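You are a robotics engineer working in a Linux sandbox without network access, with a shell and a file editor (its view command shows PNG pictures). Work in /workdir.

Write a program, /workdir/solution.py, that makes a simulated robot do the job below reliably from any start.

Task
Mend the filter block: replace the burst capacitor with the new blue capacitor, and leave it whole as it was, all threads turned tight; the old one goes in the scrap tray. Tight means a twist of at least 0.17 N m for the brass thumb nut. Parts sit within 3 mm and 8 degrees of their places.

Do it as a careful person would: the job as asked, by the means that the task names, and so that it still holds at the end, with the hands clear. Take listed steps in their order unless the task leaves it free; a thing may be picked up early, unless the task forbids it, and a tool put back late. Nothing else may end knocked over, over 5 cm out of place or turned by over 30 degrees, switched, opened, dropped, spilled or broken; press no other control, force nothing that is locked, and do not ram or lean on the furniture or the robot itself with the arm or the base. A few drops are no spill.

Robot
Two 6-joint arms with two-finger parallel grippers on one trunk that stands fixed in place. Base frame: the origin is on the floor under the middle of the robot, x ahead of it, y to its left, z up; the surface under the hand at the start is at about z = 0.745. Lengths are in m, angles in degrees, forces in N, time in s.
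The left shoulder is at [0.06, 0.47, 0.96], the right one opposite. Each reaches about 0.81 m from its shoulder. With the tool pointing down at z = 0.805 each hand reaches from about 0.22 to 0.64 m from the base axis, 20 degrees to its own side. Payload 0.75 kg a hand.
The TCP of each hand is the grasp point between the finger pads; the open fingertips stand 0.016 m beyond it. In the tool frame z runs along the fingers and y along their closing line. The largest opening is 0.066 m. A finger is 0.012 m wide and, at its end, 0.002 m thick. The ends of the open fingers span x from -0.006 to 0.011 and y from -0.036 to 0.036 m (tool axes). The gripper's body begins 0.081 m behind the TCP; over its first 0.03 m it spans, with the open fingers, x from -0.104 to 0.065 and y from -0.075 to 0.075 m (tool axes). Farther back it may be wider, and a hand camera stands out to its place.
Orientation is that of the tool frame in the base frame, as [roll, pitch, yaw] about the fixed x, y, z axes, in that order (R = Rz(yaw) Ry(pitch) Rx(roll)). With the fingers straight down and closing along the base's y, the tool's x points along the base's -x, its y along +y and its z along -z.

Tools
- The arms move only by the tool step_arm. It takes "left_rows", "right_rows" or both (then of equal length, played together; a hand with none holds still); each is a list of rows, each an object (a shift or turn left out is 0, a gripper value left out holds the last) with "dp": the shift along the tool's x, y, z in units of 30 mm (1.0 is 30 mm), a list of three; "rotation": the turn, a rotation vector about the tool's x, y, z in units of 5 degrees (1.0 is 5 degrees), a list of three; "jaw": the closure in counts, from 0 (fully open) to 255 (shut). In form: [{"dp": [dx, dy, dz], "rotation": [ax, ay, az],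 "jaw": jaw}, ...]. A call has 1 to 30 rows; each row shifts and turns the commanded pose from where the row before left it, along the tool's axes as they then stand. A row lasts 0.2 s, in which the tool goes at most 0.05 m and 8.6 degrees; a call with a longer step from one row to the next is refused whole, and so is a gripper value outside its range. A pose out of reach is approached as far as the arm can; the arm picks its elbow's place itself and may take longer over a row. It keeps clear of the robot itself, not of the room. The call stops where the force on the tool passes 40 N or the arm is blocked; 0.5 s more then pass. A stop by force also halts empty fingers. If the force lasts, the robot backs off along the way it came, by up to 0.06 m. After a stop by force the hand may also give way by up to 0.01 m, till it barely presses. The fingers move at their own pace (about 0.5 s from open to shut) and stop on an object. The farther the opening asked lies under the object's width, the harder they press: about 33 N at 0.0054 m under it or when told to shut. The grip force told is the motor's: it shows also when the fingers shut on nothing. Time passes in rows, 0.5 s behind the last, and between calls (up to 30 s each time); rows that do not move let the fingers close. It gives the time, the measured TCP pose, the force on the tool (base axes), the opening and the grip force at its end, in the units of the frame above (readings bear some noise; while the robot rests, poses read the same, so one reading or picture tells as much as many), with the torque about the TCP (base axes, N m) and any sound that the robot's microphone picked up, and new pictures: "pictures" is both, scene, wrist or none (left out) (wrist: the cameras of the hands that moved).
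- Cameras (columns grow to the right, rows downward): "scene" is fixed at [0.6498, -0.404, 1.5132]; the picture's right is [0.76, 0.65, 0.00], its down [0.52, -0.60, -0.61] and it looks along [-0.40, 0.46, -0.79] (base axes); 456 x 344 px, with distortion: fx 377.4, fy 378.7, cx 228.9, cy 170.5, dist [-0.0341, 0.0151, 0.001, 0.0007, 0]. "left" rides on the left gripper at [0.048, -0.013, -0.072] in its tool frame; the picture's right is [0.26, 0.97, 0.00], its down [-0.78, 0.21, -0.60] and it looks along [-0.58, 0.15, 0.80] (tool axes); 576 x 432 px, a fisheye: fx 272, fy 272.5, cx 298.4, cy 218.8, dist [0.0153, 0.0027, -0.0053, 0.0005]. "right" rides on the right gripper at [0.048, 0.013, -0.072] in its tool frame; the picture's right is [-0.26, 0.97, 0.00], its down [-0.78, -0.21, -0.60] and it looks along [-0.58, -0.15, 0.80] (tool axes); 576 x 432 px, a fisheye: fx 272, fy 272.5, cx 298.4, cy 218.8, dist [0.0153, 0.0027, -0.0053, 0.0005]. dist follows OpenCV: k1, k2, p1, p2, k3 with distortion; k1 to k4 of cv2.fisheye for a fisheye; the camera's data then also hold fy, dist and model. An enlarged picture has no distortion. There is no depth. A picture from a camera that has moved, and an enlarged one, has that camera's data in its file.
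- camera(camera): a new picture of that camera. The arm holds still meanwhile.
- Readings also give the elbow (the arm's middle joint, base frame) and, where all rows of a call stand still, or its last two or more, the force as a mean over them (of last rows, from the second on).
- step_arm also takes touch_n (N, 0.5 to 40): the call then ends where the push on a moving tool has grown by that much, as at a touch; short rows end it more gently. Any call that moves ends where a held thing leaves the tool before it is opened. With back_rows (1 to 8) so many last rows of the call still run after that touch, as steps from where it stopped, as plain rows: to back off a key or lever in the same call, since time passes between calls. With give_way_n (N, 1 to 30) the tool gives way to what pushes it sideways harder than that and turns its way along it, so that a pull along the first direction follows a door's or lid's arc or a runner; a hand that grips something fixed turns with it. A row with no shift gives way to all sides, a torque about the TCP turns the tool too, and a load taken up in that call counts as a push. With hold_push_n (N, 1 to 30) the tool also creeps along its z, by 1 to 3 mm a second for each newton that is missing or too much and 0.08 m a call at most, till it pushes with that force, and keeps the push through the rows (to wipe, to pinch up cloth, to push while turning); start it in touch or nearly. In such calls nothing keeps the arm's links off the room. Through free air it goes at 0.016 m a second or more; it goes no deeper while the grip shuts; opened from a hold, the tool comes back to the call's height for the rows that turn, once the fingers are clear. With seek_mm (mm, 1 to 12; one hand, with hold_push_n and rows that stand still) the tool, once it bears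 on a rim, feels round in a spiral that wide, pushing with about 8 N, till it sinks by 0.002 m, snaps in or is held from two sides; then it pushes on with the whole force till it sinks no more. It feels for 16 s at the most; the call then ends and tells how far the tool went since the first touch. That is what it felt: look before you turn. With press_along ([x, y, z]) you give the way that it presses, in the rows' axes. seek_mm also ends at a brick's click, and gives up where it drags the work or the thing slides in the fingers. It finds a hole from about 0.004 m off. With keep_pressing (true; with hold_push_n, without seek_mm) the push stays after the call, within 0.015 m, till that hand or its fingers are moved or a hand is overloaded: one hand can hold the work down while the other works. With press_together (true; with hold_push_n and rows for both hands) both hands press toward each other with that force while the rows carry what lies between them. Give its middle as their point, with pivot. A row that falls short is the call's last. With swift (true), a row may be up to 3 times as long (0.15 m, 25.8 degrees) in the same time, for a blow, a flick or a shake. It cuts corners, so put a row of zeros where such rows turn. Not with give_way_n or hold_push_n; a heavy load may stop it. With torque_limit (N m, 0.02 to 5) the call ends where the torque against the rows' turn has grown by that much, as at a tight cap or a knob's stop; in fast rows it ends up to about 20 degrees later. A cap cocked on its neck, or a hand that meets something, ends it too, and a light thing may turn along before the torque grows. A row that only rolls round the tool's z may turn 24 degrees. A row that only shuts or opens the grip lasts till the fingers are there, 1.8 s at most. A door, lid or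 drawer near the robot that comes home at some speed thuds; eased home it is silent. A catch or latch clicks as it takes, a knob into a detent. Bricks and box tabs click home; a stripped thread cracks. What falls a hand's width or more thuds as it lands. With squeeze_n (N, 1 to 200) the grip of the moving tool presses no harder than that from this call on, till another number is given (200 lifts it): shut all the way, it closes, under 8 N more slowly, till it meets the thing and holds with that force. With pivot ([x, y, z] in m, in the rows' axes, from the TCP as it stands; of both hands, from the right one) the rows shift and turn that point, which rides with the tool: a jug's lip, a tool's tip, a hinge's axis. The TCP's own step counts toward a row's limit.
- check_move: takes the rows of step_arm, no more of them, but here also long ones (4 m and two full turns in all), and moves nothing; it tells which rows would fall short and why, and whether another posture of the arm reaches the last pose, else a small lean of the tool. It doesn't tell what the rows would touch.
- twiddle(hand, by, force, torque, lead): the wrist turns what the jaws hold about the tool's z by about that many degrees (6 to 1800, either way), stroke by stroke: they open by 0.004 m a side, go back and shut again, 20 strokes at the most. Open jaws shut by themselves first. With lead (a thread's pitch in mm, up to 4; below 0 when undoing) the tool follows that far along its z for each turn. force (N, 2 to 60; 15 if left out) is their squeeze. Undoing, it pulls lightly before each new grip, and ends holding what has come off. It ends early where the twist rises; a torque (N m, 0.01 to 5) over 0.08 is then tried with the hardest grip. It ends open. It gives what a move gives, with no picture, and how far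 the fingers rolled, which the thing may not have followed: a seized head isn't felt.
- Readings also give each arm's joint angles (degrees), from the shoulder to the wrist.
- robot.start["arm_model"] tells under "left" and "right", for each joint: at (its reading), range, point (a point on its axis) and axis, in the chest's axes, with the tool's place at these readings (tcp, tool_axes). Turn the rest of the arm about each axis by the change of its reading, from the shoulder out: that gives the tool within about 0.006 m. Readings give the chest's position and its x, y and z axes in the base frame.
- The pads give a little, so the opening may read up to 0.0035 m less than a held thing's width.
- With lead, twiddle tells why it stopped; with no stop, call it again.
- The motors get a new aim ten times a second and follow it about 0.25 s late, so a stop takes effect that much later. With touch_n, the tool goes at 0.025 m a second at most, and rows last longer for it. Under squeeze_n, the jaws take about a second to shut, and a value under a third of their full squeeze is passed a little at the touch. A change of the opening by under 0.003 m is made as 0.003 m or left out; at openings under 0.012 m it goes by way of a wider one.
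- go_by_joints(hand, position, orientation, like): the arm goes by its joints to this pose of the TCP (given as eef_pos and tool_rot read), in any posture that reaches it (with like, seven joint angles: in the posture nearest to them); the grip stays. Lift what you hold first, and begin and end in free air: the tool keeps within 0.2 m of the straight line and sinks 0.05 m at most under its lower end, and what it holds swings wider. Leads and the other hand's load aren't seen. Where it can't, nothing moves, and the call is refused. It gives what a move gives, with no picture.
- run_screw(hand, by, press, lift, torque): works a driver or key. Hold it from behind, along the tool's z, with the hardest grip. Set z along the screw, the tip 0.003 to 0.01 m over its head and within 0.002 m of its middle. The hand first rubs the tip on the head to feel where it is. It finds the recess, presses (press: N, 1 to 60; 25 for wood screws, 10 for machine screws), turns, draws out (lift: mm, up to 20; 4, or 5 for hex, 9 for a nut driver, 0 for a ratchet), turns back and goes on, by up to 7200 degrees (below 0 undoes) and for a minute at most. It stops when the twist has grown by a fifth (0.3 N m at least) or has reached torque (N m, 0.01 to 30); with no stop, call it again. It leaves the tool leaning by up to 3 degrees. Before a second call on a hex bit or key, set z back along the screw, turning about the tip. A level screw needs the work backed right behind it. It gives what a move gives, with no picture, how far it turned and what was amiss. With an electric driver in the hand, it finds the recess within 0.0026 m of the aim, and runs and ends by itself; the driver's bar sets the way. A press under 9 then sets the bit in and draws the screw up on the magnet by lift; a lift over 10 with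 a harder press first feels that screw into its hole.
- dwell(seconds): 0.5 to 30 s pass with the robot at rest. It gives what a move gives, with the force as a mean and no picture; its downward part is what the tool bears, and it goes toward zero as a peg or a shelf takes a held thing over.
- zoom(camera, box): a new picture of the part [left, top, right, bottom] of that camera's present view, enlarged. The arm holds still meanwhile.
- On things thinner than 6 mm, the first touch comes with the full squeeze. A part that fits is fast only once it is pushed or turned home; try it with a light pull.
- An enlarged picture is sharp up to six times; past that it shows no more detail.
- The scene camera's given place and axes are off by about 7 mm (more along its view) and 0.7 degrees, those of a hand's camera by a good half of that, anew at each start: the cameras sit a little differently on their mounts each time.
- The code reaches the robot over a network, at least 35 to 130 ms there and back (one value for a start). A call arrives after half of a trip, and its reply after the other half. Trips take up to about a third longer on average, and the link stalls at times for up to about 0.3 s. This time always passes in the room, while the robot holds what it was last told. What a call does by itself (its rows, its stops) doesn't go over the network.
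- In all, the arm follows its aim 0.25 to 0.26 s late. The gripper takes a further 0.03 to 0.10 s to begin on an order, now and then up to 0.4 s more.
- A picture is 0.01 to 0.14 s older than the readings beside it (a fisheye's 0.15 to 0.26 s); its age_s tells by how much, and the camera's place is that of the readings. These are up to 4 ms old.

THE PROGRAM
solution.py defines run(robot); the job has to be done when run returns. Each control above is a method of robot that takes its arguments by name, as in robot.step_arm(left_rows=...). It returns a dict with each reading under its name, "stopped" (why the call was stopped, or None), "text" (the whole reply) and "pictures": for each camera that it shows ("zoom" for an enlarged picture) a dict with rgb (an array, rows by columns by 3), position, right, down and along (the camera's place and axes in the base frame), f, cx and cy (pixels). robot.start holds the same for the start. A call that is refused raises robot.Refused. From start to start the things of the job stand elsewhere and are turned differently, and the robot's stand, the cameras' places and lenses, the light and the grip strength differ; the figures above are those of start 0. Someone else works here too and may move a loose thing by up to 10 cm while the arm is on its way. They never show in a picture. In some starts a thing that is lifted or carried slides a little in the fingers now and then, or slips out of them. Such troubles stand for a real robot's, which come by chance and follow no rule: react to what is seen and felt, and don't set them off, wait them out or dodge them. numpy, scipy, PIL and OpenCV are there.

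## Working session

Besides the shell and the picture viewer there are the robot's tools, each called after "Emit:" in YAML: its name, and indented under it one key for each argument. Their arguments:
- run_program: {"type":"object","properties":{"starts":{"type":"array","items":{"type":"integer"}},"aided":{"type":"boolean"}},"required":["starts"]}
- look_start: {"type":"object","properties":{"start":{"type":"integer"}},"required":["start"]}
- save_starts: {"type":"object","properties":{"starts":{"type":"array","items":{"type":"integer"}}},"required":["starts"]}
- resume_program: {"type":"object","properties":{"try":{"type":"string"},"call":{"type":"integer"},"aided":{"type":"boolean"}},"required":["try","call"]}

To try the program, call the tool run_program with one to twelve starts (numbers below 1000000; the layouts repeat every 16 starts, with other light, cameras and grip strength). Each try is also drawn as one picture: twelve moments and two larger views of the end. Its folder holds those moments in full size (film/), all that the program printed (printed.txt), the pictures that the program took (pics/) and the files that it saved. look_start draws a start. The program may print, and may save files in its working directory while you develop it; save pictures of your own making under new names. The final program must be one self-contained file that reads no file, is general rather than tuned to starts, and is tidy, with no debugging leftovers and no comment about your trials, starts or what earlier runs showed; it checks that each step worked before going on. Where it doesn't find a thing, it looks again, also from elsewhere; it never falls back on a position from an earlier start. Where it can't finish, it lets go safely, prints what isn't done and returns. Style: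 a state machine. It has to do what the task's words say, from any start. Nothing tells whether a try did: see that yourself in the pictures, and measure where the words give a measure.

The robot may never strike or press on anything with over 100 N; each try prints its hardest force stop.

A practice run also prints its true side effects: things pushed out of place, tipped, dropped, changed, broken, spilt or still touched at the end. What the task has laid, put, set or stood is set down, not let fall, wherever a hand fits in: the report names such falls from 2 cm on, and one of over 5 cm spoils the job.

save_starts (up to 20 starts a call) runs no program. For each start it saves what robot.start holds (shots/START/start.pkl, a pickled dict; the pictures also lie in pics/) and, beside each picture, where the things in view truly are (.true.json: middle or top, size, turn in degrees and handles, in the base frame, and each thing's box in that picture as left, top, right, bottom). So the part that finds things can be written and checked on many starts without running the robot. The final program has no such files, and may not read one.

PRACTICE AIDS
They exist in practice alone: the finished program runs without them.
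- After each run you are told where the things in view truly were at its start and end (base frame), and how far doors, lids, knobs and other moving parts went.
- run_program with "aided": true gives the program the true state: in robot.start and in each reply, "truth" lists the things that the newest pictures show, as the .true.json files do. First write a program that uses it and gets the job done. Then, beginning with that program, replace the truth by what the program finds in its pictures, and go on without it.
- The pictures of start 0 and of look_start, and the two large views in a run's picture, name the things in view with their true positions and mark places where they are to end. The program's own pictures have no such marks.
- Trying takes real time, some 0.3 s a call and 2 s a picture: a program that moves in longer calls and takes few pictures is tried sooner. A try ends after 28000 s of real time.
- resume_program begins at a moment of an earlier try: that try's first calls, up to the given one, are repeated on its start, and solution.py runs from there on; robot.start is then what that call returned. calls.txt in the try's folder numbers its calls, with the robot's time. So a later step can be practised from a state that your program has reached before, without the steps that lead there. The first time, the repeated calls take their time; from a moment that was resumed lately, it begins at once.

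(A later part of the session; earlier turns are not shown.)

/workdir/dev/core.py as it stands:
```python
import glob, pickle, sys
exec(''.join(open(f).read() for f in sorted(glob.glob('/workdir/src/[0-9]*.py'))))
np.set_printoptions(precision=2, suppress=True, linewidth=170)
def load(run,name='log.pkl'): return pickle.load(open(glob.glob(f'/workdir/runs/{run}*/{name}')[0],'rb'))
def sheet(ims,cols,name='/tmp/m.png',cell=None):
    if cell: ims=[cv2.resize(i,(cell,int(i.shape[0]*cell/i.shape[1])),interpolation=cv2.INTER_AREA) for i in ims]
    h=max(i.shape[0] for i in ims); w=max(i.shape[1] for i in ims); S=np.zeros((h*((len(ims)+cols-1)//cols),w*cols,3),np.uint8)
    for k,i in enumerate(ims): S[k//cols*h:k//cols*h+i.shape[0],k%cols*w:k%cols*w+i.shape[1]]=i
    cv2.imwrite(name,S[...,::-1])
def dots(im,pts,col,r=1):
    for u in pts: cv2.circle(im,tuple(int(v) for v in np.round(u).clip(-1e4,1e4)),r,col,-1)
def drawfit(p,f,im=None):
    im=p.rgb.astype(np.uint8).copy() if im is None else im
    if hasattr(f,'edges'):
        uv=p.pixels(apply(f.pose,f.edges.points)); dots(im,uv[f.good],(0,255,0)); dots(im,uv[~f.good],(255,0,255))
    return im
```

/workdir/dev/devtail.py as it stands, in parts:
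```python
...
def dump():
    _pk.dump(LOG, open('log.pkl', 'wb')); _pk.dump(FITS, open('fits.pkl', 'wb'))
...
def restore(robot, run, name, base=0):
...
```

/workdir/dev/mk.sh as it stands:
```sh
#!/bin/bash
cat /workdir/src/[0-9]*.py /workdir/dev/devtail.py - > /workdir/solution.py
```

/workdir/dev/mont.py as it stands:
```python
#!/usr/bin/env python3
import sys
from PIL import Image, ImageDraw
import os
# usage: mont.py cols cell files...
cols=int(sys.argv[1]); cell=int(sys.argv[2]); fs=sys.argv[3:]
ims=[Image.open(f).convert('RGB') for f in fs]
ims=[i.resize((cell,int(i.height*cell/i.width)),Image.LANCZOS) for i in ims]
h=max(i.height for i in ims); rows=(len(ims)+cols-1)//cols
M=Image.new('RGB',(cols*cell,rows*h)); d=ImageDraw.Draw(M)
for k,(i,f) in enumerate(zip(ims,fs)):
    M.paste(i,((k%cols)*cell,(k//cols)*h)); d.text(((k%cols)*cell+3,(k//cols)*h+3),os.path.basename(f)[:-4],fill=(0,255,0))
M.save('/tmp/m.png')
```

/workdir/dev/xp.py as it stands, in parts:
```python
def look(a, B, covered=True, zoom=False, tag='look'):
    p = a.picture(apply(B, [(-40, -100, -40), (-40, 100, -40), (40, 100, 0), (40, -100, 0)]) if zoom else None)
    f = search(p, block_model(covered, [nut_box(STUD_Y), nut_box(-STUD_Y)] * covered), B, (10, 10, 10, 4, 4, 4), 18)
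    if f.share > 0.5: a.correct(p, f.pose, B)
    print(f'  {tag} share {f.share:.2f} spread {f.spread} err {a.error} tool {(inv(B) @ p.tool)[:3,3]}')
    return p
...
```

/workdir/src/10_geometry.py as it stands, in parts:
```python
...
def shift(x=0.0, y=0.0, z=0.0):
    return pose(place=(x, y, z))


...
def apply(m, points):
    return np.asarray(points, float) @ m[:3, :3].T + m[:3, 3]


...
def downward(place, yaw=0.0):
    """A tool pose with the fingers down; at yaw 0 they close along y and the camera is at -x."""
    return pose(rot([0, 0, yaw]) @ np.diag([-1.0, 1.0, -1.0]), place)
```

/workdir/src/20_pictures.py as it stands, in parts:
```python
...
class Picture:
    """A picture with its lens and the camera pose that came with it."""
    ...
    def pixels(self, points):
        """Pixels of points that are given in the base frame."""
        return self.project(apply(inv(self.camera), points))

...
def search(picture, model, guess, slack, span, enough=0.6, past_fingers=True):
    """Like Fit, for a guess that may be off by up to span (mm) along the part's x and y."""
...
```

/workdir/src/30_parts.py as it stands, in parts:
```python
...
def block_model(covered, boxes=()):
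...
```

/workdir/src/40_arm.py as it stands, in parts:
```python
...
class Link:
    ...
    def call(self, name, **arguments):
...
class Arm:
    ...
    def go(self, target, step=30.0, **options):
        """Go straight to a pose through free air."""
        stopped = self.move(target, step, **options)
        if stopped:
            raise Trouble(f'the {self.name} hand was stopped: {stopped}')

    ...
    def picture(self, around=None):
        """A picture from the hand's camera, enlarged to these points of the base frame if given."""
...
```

Emit:
run_program:
  starts: [0,15]
  aided: true

```text
start 0: the program ran to its end; ended at 237 s after 155 calls; force stops 0; side effects: ht cover is still touched; picture: runs/013_start0/film.png
truly, at the start (base frame, m): grey filter cover middle [0.375, 0.03, 0.8], turned -90.0 degrees; blue capacitor middle [0.472, 0.245, 0.768], turned 171.0 degrees; brass thumb nut middle [0.375, 0.094, 0.823], turned -90.0 degrees; brass thumb nut middle [0.375, -0.034, 0.823], turned -90.0 degrees; scrap tray top [0.398, -0.195, 0.761], turned -90.0 degrees; scrap tray middle [0.398, -0.195, 0.769], turned -90.0 degrees; filter block middle [0.403, 0.03, 0.793], turned -90.0 degrees; filter board middle [0.388, 0.03, 0.761], turned -90.0 degrees; speaker plug middle [0.528, -0.17, 0.752], turned -177.0 degrees; dummy load middle [0.608, -0.09, 0.781], turned -90.0 degrees; speaker lead middle [0.574, -0.315, 0.748]; spare preamp valve middle [0.585, 0.245, 0.798], turned -90.0 degrees; spare rectifier valve middle [0.58, 0.36, 0.815], turned -90.0 degrees; amplifier plug middle [0.705, 0.022, 0.793], turned -90.0 degrees; valve rack middle [0.565, 0.3, 0.756], turned -90.0 degrees; spare power valve middle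 [0.58, 0.42, 0.817], turned -90.0 degrees
truly, at the end (base frame, m): grey filter cover middle [0.323, 0.246, 0.893], turned -89.0 degrees; blue capacitor middle [0.374, 0.067, 0.797], turned -90.0 degrees; blue capacitor middle [0.472, 0.245, 0.768], turned 171.0 degrees; blue capacitor middle [0.374, -0.009, 0.797], turned -90.0 degrees; brass thumb nut middle [0.318, 0.182, 0.762], turned -155.0 degrees; brass thumb nut middle [0.305, -0.106, 0.762], turned 115.0 degrees; burst capacitor middle [0.374, 0.029, 0.797], turned -90.0 degrees; scrap tray top [0.398, -0.195, 0.761], turned -90.0 degrees; filter block middle [0.402, 0.029, 0.793], turned -90.0 degrees; filter board middle [0.388, 0.03, 0.761], turned -90.0 degrees; scrap tray middle [0.398, -0.195, 0.769], turned -90.0 degrees; dummy load middle [0.608, -0.09, 0.781], turned -90.0 degrees; speaker plug middle [0.528, -0.17, 0.752], turned -177.0 degrees; spare preamp valve middle [0.585, 0.245, 0.798], turned -90.0 degrees; valve rack middle [0.565, 0.3, 0.756], turned -90.0 degrees; spare rectifier valve middle [0.58, 0.36, 0.815], turned -90.0 degrees
truly, parts that move: test button slides from 0 (shut) to 2 (open) mm: -0 at the start, -0 to -0 on the way, -0 at the end; valve type knob turns from -50 (shut) to 100 (open) degrees: -0 at the start, -0 to -0 on the way, -0 at the end; bench outlet switch turns from -12 (shut) to 12 (open) degrees: -12 at the start, -12 to -12 on the way, -12 at the end
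 j6=141 F=[-3.9, 5.3, 0.2] Tz=-0.08 gap=66.1 gf=0.1 
  look share 0.85 spread [0.09 0.16 0.37 0.21 0.24 0.13] err [-2.36 20.46  1.87 -0.83  4.25  3.17] tool [ 0.45 -0.11 42.62]
  look share 0.97 spread [0.07 0.14 0.3  0.18 0.22 0.2 ] err [-2.44 21.09  0.95 -1.07  3.77  3.46] tool [-1.28 -0.85 25.01]
down      #146 t=224 l p=[370.7  40.3 819.4] tilt=[ 0.5 -0.2] j6=144 F=[0.3, -0.2, 1.2] Tz=-0.01 gap=66.1 gf=0.0 
grip      #147 t=225 l p=[370.5  40.6 818.8] tilt=[ 0.4 -0.2] j6=144 F=[0.5, -0.3, 5.4] Tz=-0.03 gap=57.4 gf=32.6 
lift      #148 t=228 l p=[369.5  41.7 825.8] tilt=[0.1 0.2] j6=144 F=[2.8, -2.2, -5.1] Tz=-0.09 gap=57.4 gf=32.7 
lift      #149 t=230 l p=[369.5  42.5 878. ] tilt=[-0.2  0.4] j6=144 F=[-0.5, 1.6, -3.2] Tz=0.03 gap=57.4 gf=33.0 
          #151 t=233 l p=[321.1 260.2 912.3] tilt=[ 1.  -1.4] j6=131 F=[2.2, -2.1, -1.4] Tz=0.03 gap=57.4 gf=32.9 
snap b at call 151
  look share 0.61 spread [0.64 0.86 0.34 0.58 0.57 0.42] err [ 5.3   7.55 -2.84  0.27  1.84  0.76] tool [ -2.13 -23.41  55.18]
[{'name': 'grey filter cover', 'centre': [0.323, 0.246, 0.893], 'size': [0.152, 0.058, 0.036], 'yaw': -89.0, 'tilt': 2, 'foot_top_z': [0.872, 0.913]}, {'name': 'blue capacitor', 'centre': [0.374, 0.067, 0.797], 'size': [0.022, 0.044, 0.022], 'yaw': -90.0, 'tilt': 0, 'foot_top_z': [0.786, 0.808]}, {'name': 'blue capacitor', 'centre': [0.472, 0.245, 0.768], 'size': [0.022, 0.044, 0.022], 'yaw': 171.0, 'tilt': 9, 'foot_top_z': [0.755, 0.78]}, {'name': 'blue capacitor', 'centre': [0.374, -0.009, 0.797], 'size': [0.022, 0.044, 0.022], 'yaw': -90.0, 'tilt': 0, 'foot_top_z': [0.786, 0.808]}, {'name': 'burst capacitor', 'centre': [0.374, 0.029, 0.797], 'size': [0.022, 0.044, 0.022], 'yaw': -90.0, 'tilt': 0, 'foot_top_z': [0.786, 0.808]}]
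[{'name': 'grey filter cover', 'centre': [0.323, 0.246, 0.893], 'size': [0.152, 0.058, 0.036], 'yaw': -89.0, 'tilt': 2, 'foot_top_z': [0.872, 0.913]}, {'name': 'blue capacitor', 'centre': [0.374, 0.067, 0.797], 'size': [0.022, 0.044, 0.022], 'yaw': -90.0, 'tilt': 0, 'foot_top_z': [0.786, 0.808]}, {'name': 'blue capacitor', 'centre': [0.472, 0.245, 0.768], 'size': [0.022, 0.044, 0.022], 'yaw': 171.0, 'tilt': 9, 'foot_top_z': [0.755, 0.78]}, {'name': 'blue capacitor', 'centre': [0.374, -0.009, 0.797], 'size': [0.022, 0.044, 0.022], 'yaw': -90.0, 'tilt': 0, 'foot_top_z': [0.786, 0.808]}, {'name': 'burst capacitor', 'centre': [0.374, 0.029, 0.797], 'size': [0.022, 0.044, 0.022], 'yaw': -90.0, 'tilt': 0, 'foot_top_z': [0.786, 0.808]}]

start 15: the program ran to its end; ended at 229 s after 150 calls; force stops 0; side effects: ht cover is still touched; picture: runs/013_start15/film.png
truly, at the start (base frame, m): grey filter cover middle [0.325, 0.03, 0.8], turned -90.0 degrees; blue capacitor middle [0.399, 0.248, 0.768], turned -138.0 degrees; brass thumb nut middle [0.325, 0.094, 0.823], turned -90.0 degrees; brass thumb nut middle [0.325, -0.034, 0.823], turned -90.0 degrees; scrap tray top [0.348, -0.195, 0.761], turned -90.0 degrees; scrap tray middle [0.348, -0.195, 0.769], turned -90.0 degrees; filter block middle [0.353, 0.03, 0.793], turned -90.0 degrees; filter board middle [0.338, 0.03, 0.761], turned -90.0 degrees; speaker plug middle [0.478, -0.17, 0.752], turned -177.0 degrees; dummy load middle [0.557, -0.09, 0.781], turned -90.0 degrees; blackened fuse middle [0.487, 0.215, 0.779], turned -90.0 degrees; glass fuse middle [0.487, 0.26, 0.779], turned -90.0 degrees; spare preamp valve middle [0.535, 0.245, 0.798], turned -90.0 degrees; speaker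 lead middle [0.524, -0.315, 0.748]; spare rectifier valve middle [0.53, 0.36, 0.815], turned -90.0 degrees; valve rack middle [0.515, 0.3, 0.756], turned -90.0 degrees
truly, at the end (base frame, m): grey filter cover middle [0.28, 0.249, 0.895], turned -90.0 degrees; blue capacitor middle [0.326, 0.068, 0.797], turned -90.0 degrees; blue capacitor middle [0.399, 0.248, 0.768], turned -138.0 degrees; blue capacitor middle [0.325, -0.008, 0.797], turned -90.0 degrees; brass thumb nut middle [0.27, 0.179, 0.762], turned -156.0 degrees; brass thumb nut middle [0.257, -0.102, 0.762], turned 115.0 degrees; burst capacitor middle [0.325, 0.03, 0.797], turned -90.0 degrees; scrap tray top [0.348, -0.195, 0.761], turned -90.0 degrees; filter block middle [0.353, 0.03, 0.793], turned -90.0 degrees; filter board middle [0.338, 0.03, 0.761], turned -90.0 degrees; scrap tray middle [0.348, -0.195, 0.769], turned -90.0 degrees; spare preamp valve middle [0.535, 0.245, 0.798], turned -90.0 degrees; speaker plug middle [0.478, -0.17, 0.752], turned -177.0 degrees; dummy load middle [0.557, -0.09, 0.781], turned -90.0 degrees; valve rack middle [0.515, 0.3, 0.756], turned -90.0 degrees; spare rectifier valve middle [0.53, 0.36, 0.815], turned -90.0 degrees
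truly, parts that move: bench outlet switch turns from -12 (shut) to 12 (open) degrees: -12 at the start, -12 to -12 on the way, -12 at the end
j6=151 F=[-2.3, 3.7, 0.2] Tz=-0.07 gap=65.9 gf=0.1 
  look share 0.66 spread [0.08 0.15 0.34 0.21 0.24 0.19] err [-2.09  3.13 -0.01 -1.41  0.54 -3.59] tool [-1.57  1.51 37.74]
  look share 0.97 spread [0.07 0.14 0.26 0.16 0.2  0.17] err [-2.19  3.15  0.31 -1.19  0.58 -3.57] tool [ 0.96  0.19 24.96]
down      #141 t=216 l p=[327.7  34.2 819.9] tilt=[-0.  -0.3] j6=153 F=[-0.5, 0.5, 1.1] Tz=-0.07 gap=65.9 gf=0.0 
grip      #142 t=218 l p=[325.9  34.1 819.6] tilt=[-0.1 -0.2] j6=153 F=[-3.0, 2.0, 2.6] Tz=-0.06 gap=57.5 gf=32.9 
lift      #143 t=220 l p=[325.9  35.4 830.4] tilt=[-0.1  0.2] j6=153 F=[-0.2, -0.9, -3.3] Tz=0.0 gap=57.5 gf=33.2 
lift      #144 t=223 l p=[326.4  35.5 882.1] tilt=[-0.   0.2] j6=153 F=[-0.4, -0.7, -3.6] Tz=-0.04 gap=57.5 gf=33.5 
          #146 t=226 l p=[279.5 252.9 913.5] tilt=[ 0.4 -1.3] j6=139 F=[0.8, -2.6, -2.3] Tz=0.01 gap=57.5 gf=33.0 
snap b at call 146
  look share 0.82 spread [0.49 0.92 0.27 0.53 0.37 0.31] err [ 2.87  9.46  4.05  0.18  0.51 -1.5 ] tool [-10.64 -18.81  54.04]
[{'name': 'grey filter cover', 'centre': [0.28, 0.249, 0.895], 'size': [0.152, 0.058, 0.036], 'yaw': -90.0, 'tilt': 1, 'foot_top_z': [0.875, 0.915]}, {'name': 'blue capacitor', 'centre': [0.326, 0.068, 0.797], 'size': [0.022, 0.044, 0.022], 'yaw': -90.0, 'tilt': 0, 'foot_top_z': [0.786, 0.808]}, {'name': 'blue capacitor', 'centre': [0.399, 0.248, 0.768], 'size': [0.022, 0.044, 0.022], 'yaw': -138.0, 'tilt': 9, 'foot_top_z': [0.755, 0.78]}, {'name': 'blue capacitor', 'centre': [0.325, -0.008, 0.797], 'size': [0.022, 0.044, 0.022], 'yaw': -90.0, 'tilt': 0, 'foot_top_z': [0.786, 0.808]}, {'name': 'burst capacitor', 'centre': [0.325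, 0.03, 0.797], 'size': [0.022, 0.044, 0.022], 'yaw': -90.0, 'tilt': 0, 'foot_top_z': [0.786, 0.808]}]
[{'name': 'grey filter cover', 'centre': [0.28, 0.249, 0.895], 'size': [0.152, 0.058, 0.036], 'yaw': -90.0, 'tilt': 1, 'foot_top_z': [0.875, 0.915]}, {'name': 'blue capacitor', 'centre': [0.326, 0.068, 0.797], 'size': [0.022, 0.044, 0.022], 'yaw': -90.0, 'tilt': 0, 'foot_top_z': [0.786, 0.808]}, {'name': 'blue capacitor', 'centre': [0.399, 0.248, 0.768], 'size': [0.022, 0.044, 0.022], 'yaw': -138.0, 'tilt': 9, 'foot_top_z': [0.755, 0.78]}, {'name': 'blue capacitor', 'centre': [0.325, -0.008, 0.797], 'size': [0.022, 0.044, 0.022], 'yaw': -90.0, 'tilt': 0, 'foot_top_z': [0.786, 0.808]}, {'name': 'burst capacitor', 'centre': [0.325, 0.03, 0.797], 'size': [0.022, 0.044, 0.022], 'yaw': -90.0, 'tilt': 0, 'foot_top_z': [0.786, 0.808]}]
```

```bash
cd /workdir; cat runs/013_start0/printed.txt | cut -c1-220 | head -50; ls runs/013_start0/pics/*.png | tail -4; python3 dev/mont.py 3 576 $(ls runs/013_start0/pics/*.png | tail -3) $(ls runs/013_start15/pics/*.png | tail -3)
```

```text
[369.42  42.65 818.  ] -0.06478126804848018
True [-0.42  2.19  0.82  0.18 -0.03  0.33]
True [-4.47 -2.77  2.88 -0.06 -0.26 -0.46]
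  look share 0.98 spread [0.13 0.17 0.24 0.19 0.19 0.13] err [-4.14 17.81  0.94 -0.23  3.24  3.84] tool [-6.37 82.05 41.5 ]
  look share 0.98 spread [0.12 0.13 0.23 0.18 0.41 0.16] err [-4.59 19.51  0.64 -1.5   3.63  3.93] tool [-5.84 82.64 41.33]
  look share 0.95 spread [0.11 0.13 0.17 0.14 0.37 0.18] err [-4.36 20.3   0.35 -1.26  3.63  4.16] tool [-0.84 64.15 16.93]
held      #56 t=89 l p=[369.6 105.2 843.4] tilt=[ 1. -1.] j6=164 F=[0.1, -2.2, -0.8] Tz=0.02 gap=22.1 gf=32.8 
lift      #57 t=91 l p=[370.2 105.7 849.9] tilt=[ 0.8 -0.6] j6=165 F=[-0.1, -0.2, -2.6] Tz=0.03 gap=22.1 gf=33.1 
lift      #58 t=92 l p=[370.9 105.4 876.6] tilt=[ 0.9 -0.6] j6=164 F=[0.5, 0.0, -1.8] Tz=-0.01 gap=22.1 gf=33.5 
[('brass thumb nut', [0.375, 0.093, 0.863], -40.0, 1), ('brass thumb nut', [0.375, -0.035, 0.823], -90.0, 0)]
  look share 0.00 spread [10. 10. 10.  4.  4.  4.] err [-4.36 20.3   0.35 -1.26  3.63  4.16] tool [-58.33 150.99 -27.56]
stopped in row 9 (left hand): the force on the tool changed by as much as was asked; the commanded pose now lies on the row's line, as far along as the tool got
touch     #64 t=101 l p=[308.7 194.4 776.3] tilt=[ 0.  -0.2] j6=51 F=[-0.2, -1.2, 1.3] Tz=0.01 gap=22.1 gf=32.3 stopped in row 9 (left hand): the force on the tool changed by as much
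[('brass thumb nut', [0.318, 0.182, 0.762], -155.0, 0), ('brass thumb nut', [0.375, -0.035, 0.823], -90.0, 0)]
  look share 0.97 spread [0.16 0.14 0.34 0.18 0.17 0.18] err [-2.01 12.52 -1.56 -1.86  0.45  1.91] tool [ -3.94 -51.02  35.36]
  look share 0.95 spread [0.13 0.2  0.52 0.46 0.34 0.25] err [-3.59 11.46 -1.58 -2.   -1.49  2.22] tool [ -3.82 -50.15  35.01]
  look share 0.95 spread [0.14 0.13 0.43 0.36 0.26 0.21] err [-4.03 11.43 -1.83 -1.94 -1.34  2.41] tool [ -0.96 -63.47  17.98]
held      #122 t=190 r p=[369.3 -22.  841.8] tilt=[0.9 0.6] j6=-161 F=[0.7, 1.7, 0.1] Tz=-0.02 gap=22.1 gf=33.1 
lift      #123 t=192 r p=[368.9 -22.4 844.3] tilt=[0.8 0.5] j6=-161 F=[3.2, 4.0, -4.0] Tz=-0.01 gap=22.1 gf=32.6 
lift      #124 t=193 r p=[367.2 -24.7 867.8] tilt=[ 0.3 -0.3] j6=-161 F=[0.1, 0.5, -1.9] Tz=-0.02 gap=22.1 gf=33.3 
[('brass thumb nut', [0.318, 0.182, 0.762], -155.0, 0), ('brass thumb nut', [0.372, -0.038, 0.856], -30.0, 1)]
  look share 0.00 spread [10. 10. 10.  4.  4.  4.] err [-4.03 11.43 -1.83 -1.94 -1.34  2.41] tool [ -69.58 -132.95  -25.66]
stopped in row 11 (right hand): the force on the tool changed by as much as was asked; the commanded pose now lies on the row's line, as far along as the tool got
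touch     #131 t=206 r p=[298.8 -92.5 774.5] tilt=[-0.1 -0.1] j6=56 F=[0.0, 0.6, -0.3] Tz=0.01 gap=22.1 gf=32.8 stopped in row 11 (right hand): the force on the tool changed by as mu
[('brass thumb nut', [0.318, 0.182, 0.762], -155.0, 0), ('brass thumb nut', [0.305, -0.106, 0.762], 115.0, 0)]
snap a at call 135
          #136 t=215 l p=[368.6  43.3 858.9] tilt=[-5.4  3. ] j6=141 F=[-3.9, 5.3, 0.2] Tz=-0.08 gap=66.1 gf=0.1 
  look share 0.85 spread [0.09 0.16 0.37 0.21 0.24 0.13] err [-2.36 20.46  1.87 -0.83  4.25  3.17] tool [ 0.45 -0.11 42.62]
  look share 0.97 spread [0.07 0.14 0.3  0.18 0.22 0.2 ] err [-2.44 21.09  0.95 -1.07  3.77  3.46] tool [-1.28 -0.85 25.01]
down      #146 t=224 l p=[370.7  40.3 819.4] tilt=[ 0.5 -0.2] j6=144 F=[0.3, -0.2, 1.2] Tz=-0.01 gap=66.1 gf=0.0 
grip      #147 t=225 l p=[370.5  40.6 818.8] tilt=[ 0.4 -0.2] j6=144 F=[0.5, -0.3, 5.4] Tz=-0.03 gap=57.4 gf=32.6 
lift      #148 t=228 l p=[369.5  41.7 825.8] tilt=[0.1 0.2] j6=144 F=[2.8, -2.2, -5.1] Tz=-0.09 gap=57.4 gf=32.7 
lift      #149 t=230 l p=[369.5  42.5 878. ] tilt=[-0.2  0.4] j6=144 F=[-0.5, 1.6, -3.2] Tz=0.03 gap=57.4 gf=33.0 
          #151 t=233 l p=[321.1 260.2 912.3] tilt=[ 1.  -1.4] j6=131 F=[2.2, -2.1, -1.4] Tz=0.03 gap=57.4 gf=32.9 
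snap b at call 151
  look share 0.61 spread [0.64 0.86 0.34 0.58 0.57 0.42] err [ 5.3   7.55 -2.84  0.27  1.84  0.76] tool [ -2.13 -23.41  55.18]
[{'name': 'grey filter cover', 'centre': [0.323, 0.246, 0.893], 'size': [0.152, 0.058, 0.036], 'yaw': -89.0, 'tilt': 2, 'foot_top_z': [0.872, 0.913]}, {'name': 'blue capacitor', 'centre': [0.374, 0.067, 0.797], 'size': [
[{'name': 'grey filter cover', 'centre': [0.323, 0.246, 0.893], 'size': [0.152, 0.058, 0.036], 'yaw': -89.0, 'tilt': 2, 'foot_top_z': [0.872, 0.913]}, {'name': 'blue capacitor', 'centre': [0.374, 0.067, 0.797], 'size': [
runs/013_start0/pics/181_left.png
runs/013_start0/pics/183_zoom.png
runs/013_start0/pics/185_right.png
runs/013_start0/pics/186_zoom.png
```

View /tmp/m.png

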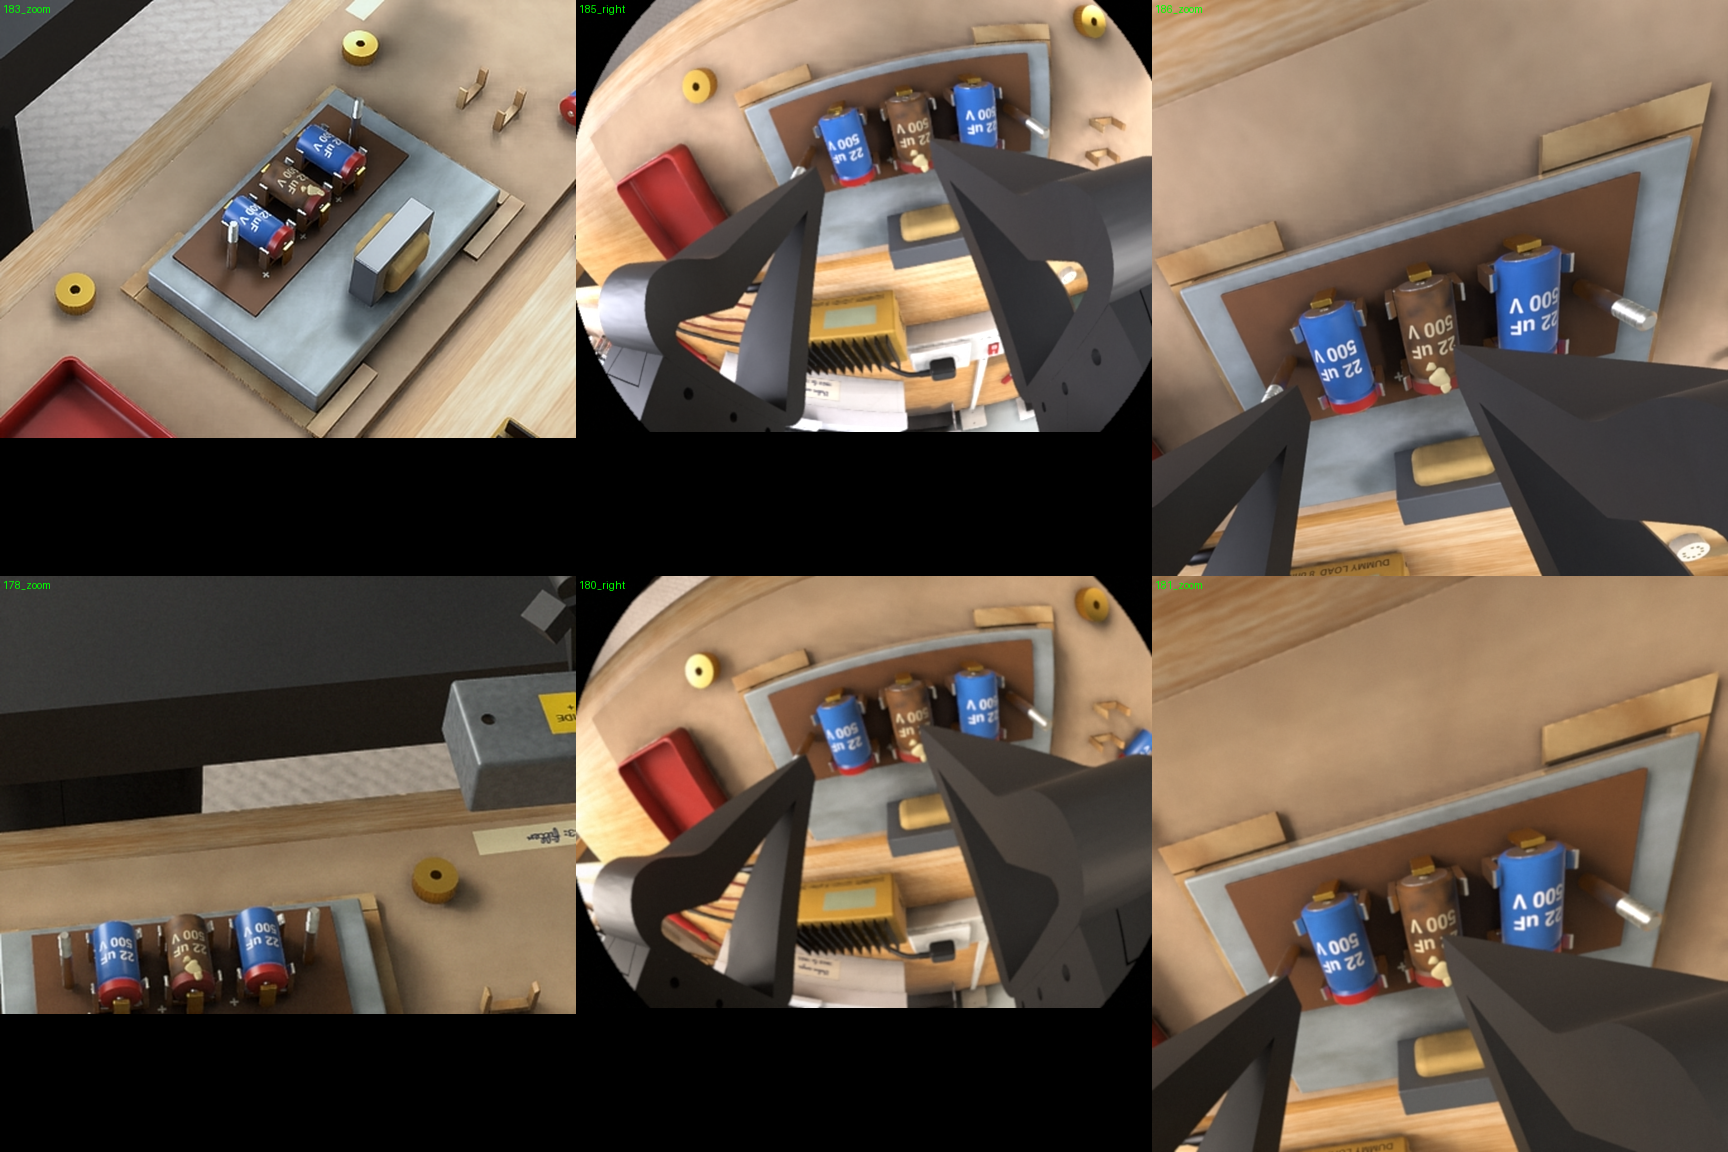

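```bash
cd /workdir/dev
(cat xp.py; cat <<'EOF'
def run(robot):
    try:
        link, L, R, B = restore(robot, '013_start0', 'b', 151)
        for box in ([235, 150, 311, 207], [225, 170, 301, 227]): link.call('zoom', camera='scene', box=box)
        a = R
        for place, yaw in (((30, -10, 50), 0), ((0, -20, 45), 90), ((0, 10, 45), -90), ((-20, 0, 50), 170)):
            try:
                a.go(B @ downward(place, yaw), rest=2, jaw=66); look(a, B, False)
                a.picture(apply(B, [(-30, -22, -30), (30, 22, -10), (-30, 22, -30), (30, -22, -10)]))
            except Trouble as e: print(e)
    finally: dump()
EOF
) | ./mk.sh
```

```text
(no output)
```

Emit:
resume_program:
  try: "013_start0"
  call: 151
  aided: true

```text
start 0: the program ran to its end; ended at 241 s after 8 calls; force stops 0; side effects: ht cover is still touched; picture: runs/014_start0/film.png
truly, at the start (base frame, m): grey filter cover middle [0.375, 0.03, 0.8], turned -90.0 degrees; blue capacitor middle [0.472, 0.245, 0.768], turned 171.0 degrees; brass thumb nut middle [0.375, 0.094, 0.823], turned -90.0 degrees; brass thumb nut middle [0.375, -0.034, 0.823], turned -90.0 degrees; scrap tray top [0.398, -0.195, 0.761], turned -90.0 degrees; scrap tray middle [0.398, -0.195, 0.769], turned -90.0 degrees; filter block middle [0.403, 0.03, 0.793], turned -90.0 degrees; filter board middle [0.388, 0.03, 0.761], turned -90.0 degrees; speaker plug middle [0.528, -0.17, 0.752], turned -177.0 degrees; dummy load middle [0.608, -0.09, 0.781], turned -90.0 degrees; speaker lead middle [0.574, -0.315, 0.748]; spare preamp valve middle [0.585, 0.245, 0.798], turned -90.0 degrees; spare rectifier valve middle [0.58, 0.36, 0.815], turned -90.0 degrees; amplifier plug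 middle [0.705, 0.022, 0.793], turned -90.0 degrees; valve rack middle [0.565, 0.3, 0.756], turned -90.0 degrees; spare power valve middle [0.58, 0.42, 0.817], turned -90.0 degrees
truly, at the end (base frame, m): grey filter cover middle [0.322, 0.247, 0.893], turned -89.0 degrees; blue capacitor middle [0.374, 0.067, 0.797], turned -90.0 degrees; blue capacitor middle [0.472, 0.245, 0.768], turned 171.0 degrees; blue capacitor middle [0.374, -0.009, 0.797], turned -90.0 degrees; brass thumb nut middle [0.318, 0.182, 0.762], turned -155.0 degrees; brass thumb nut middle [0.305, -0.106, 0.762], turned 115.0 degrees; burst capacitor middle [0.374, 0.029, 0.797], turned -90.0 degrees; scrap tray top [0.398, -0.195, 0.761], turned -90.0 degrees; filter block middle [0.402, 0.029, 0.793], turned -90.0 degrees; filter board middle [0.388, 0.03, 0.761], turned -90.0 degrees; scrap tray middle [0.398, -0.195, 0.769], turned -90.0 degrees; spare preamp valve middle [0.585, 0.245, 0.798], turned -90.0 degrees; dummy load middle [0.608, -0.09, 0.781], turned -90.0 degrees; speaker plug middle [0.528, -0.17, 0.752], turned -177.0 degrees; valve rack middle [0.565, 0.3, 0.756], turned -90.0 degrees; spare rectifier valve middle [0.58, 0.36, 0.815], turned -90.0 degrees
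truly, parts that move: test button slides from 0 (shut) to 2 (open) mm: -0 at the start, -0 to -0 on the way, -0 at the end; valve type knob turns from -50 (shut) to 100 (open) degrees: -0 at the start, -0 to -0 on the way, -0 at the end; bench outlet switch turns from -12 (shut) to 12 (open) degrees: -12 at the start, -12 to -12 on the way, -12 at the end
the right hand cannot reach its goal
  look share 0.88 spread [0.19 0.22 0.22 0.15 0.21 0.07] err [-2.38 13.29 -0.49 -2.01 -0.61  1.81] tool [  1.45 -18.03  42.5 ]
the right hand cannot reach its goal
  look share 0.89 spread [0.25 0.52 0.2  0.34 0.28 0.1 ] err [-3.19 12.1  -1.28 -1.75 -1.11  1.82] tool [-20.89  -1.67  40.98]
```

```bash
cd /workdir; ls runs/014_start0/pics/*.png; python3 dev/mont.py 3 640 $(ls runs/014_start0/pics/*.png | tail -6)
```

```text
runs/014_start0/pics/184_zoom.png
runs/014_start0/pics/185_zoom.png
runs/014_start0/pics/187_right.png
runs/014_start0/pics/188_zoom.png
runs/014_start0/pics/190_right.png
runs/014_start0/pics/191_zoom.png
```

View /tmp/m.png

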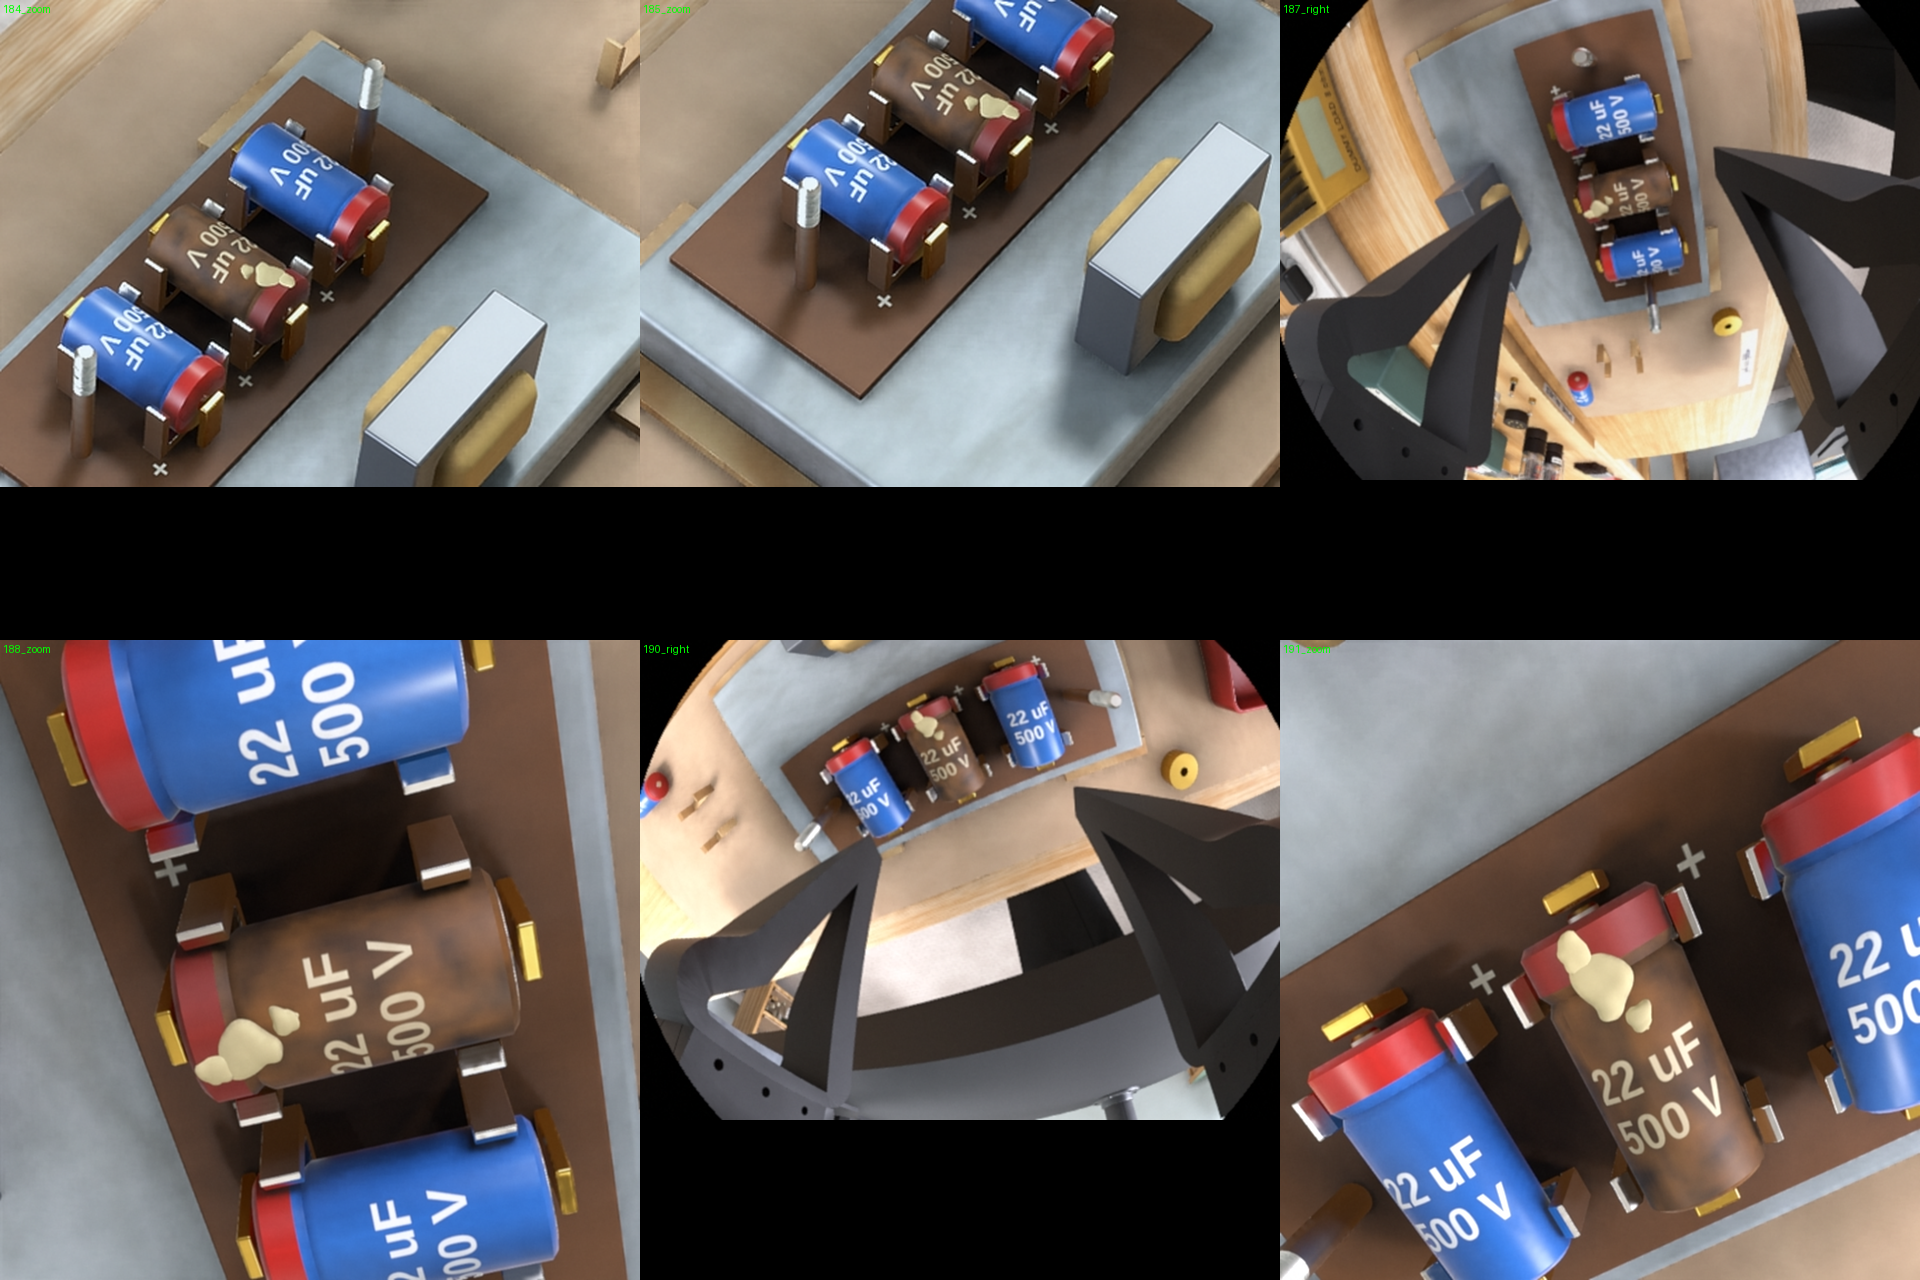

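```bash
cd /workdir/dev; cat > t8.py <<'EOF'
from core import *
import json
for s in range(56):
    T={}
    for cam in ('scene','left','right'):
        for t in json.load(open(f'/workdir/shots/{s}/pics/000_{cam}.true.json'))['things']:
            if 'centre' in t: T[t['name']]=t
    c=T['grey filter cover']['centre']; b=T.get('blue capacitor'); tr=T.get('scrap tray')
    if s<16 or s%16 in (0,3): print(s,s%16,c[:2],None if not b else (np.round((np.array(b['centre'])-c)*1000)[:2],b['yaw'],b['tilt']),None if not tr else (np.round((np.array(tr['centre'])-c)*1000)[:2],tr['yaw']))
log=load('014')
ims=[]
B=shift(369.42,42.65,818)
for i,(n,t,k,o) in enumerate(log):
    if n=='camera':
        p=Picture(o['pictures']['right']); p.tool=None
        f=search(p,block_model(False),shift(372,30,818),(10,10,10,4,4,4),18)
        z=Picture(log[i+1][3]['pictures']['zoom'])
        print(f.share)
        im=z.rgb.astype(np.uint8).copy(); im=cv2.resize(im,None,fx=1.6,fy=1.6,interpolation=cv2.INTER_CUBIC)
        a=np.radians(np.arange(0,181,6))
        for y in (-38,0,38):
            for x in (-21,14,21):
                dots(im,(z.pixels(apply(f.pose,np.c_[x+0*a,y+11*np.cos(a),-21+11*np.sin(a)]))+.5)*1.6-.5,(0,255,0))
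        ims.append(im)
sheet(ims,2)
EOF
python3 t8.py
```

```text
0 0 [0.375, 0.03] (array([ 97., 215.]), 171.0, 9) (array([  23., -225.]), -90.0)
1 1 [0.475, 0.13] (array([ 39., 236.]), -54.0, 9) (array([  23., -225.]), -90.0)
2 2 [0.375, 0.03] (array([ 12., 196.]), -55.0, 27) (array([  23., -225.]), -90.0)
3 3 [0.425, 0.08] (array([-81.,  72.]), -86.0, 9) (array([  23., -225.]), -90.0)
4 4 [0.425, -0.02] (array([-14., 236.]), 60.0, 9) (array([  23., -225.]), -90.0)
5 5 [0.375, 0.13] (array([-36., 137.]), 44.0, 45) (array([  23., -225.]), -90.0)
6 6 [0.425, 0.03] (array([-75., 107.]), -171.0, 9) (array([  23., -225.]), -90.0)
7 7 [0.375, -0.02] (array([-19., 130.]), 76.0, 9) (array([  23., -225.]), -90.0)
8 8 [0.375, 0.03] (array([-82.,  41.]), -38.0, 9) (array([  23., -225.]), -90.0)
9 9 [0.425, 0.18] (array([-81., -59.]), -176.0, 9) (array([  23., -225.]), -90.0)
10 10 [0.425, 0.13] (array([-14., 164.]), -63.0, 9) (array([  23., -225.]), -90.0)
11 11 [0.375, 0.08] (array([-81.,  48.]), 177.0, 9) (array([  23., -225.]), -90.0)
12 12 [0.375, -0.02] (array([-36., 193.]), 1.0, 9) (array([  23., -225.]), -90.0)
13 13 [0.425, 0.03] (array([-78.,   6.]), -103.0, 9) (array([  23., -225.]), -90.0)
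14 14 [0.425, 0.03] (array([-21., 151.]), -11.0, 9) (array([  23., -225.]), -90.0)
15 15 [0.325, 0.03] (array([ 74., 218.]), -138.0, 9) (array([  23., -225.]), -90.0)
16 0 [0.375, 0.03] (array([ 97., 215.]), 171.0, 9) (array([  23., -225.]), -90.0)
19 3 [0.425, 0.08] (array([-81.,  72.]), -86.0, 9) (array([  23., -225.]), -90.0)
32 0 [0.375, 0.03] (array([ 97., 215.]), 171.0, 9) (array([  23., -225.]), -90.0)
35 3 [0.425, 0.08] (array([-81.,  72.]), -86.0, 9) (array([  23., -225.]), -90.0)
48 0 [0.375, 0.03] (array([ 97., 215.]), 171.0, 9) (array([  23., -225.]), -90.0)
51 3 [0.425, 0.08] (array([-81.,  72.]), -86.0, 9) (array([  23., -225.]), -90.0)
0.8522008398376055
0.8251285884268665
```

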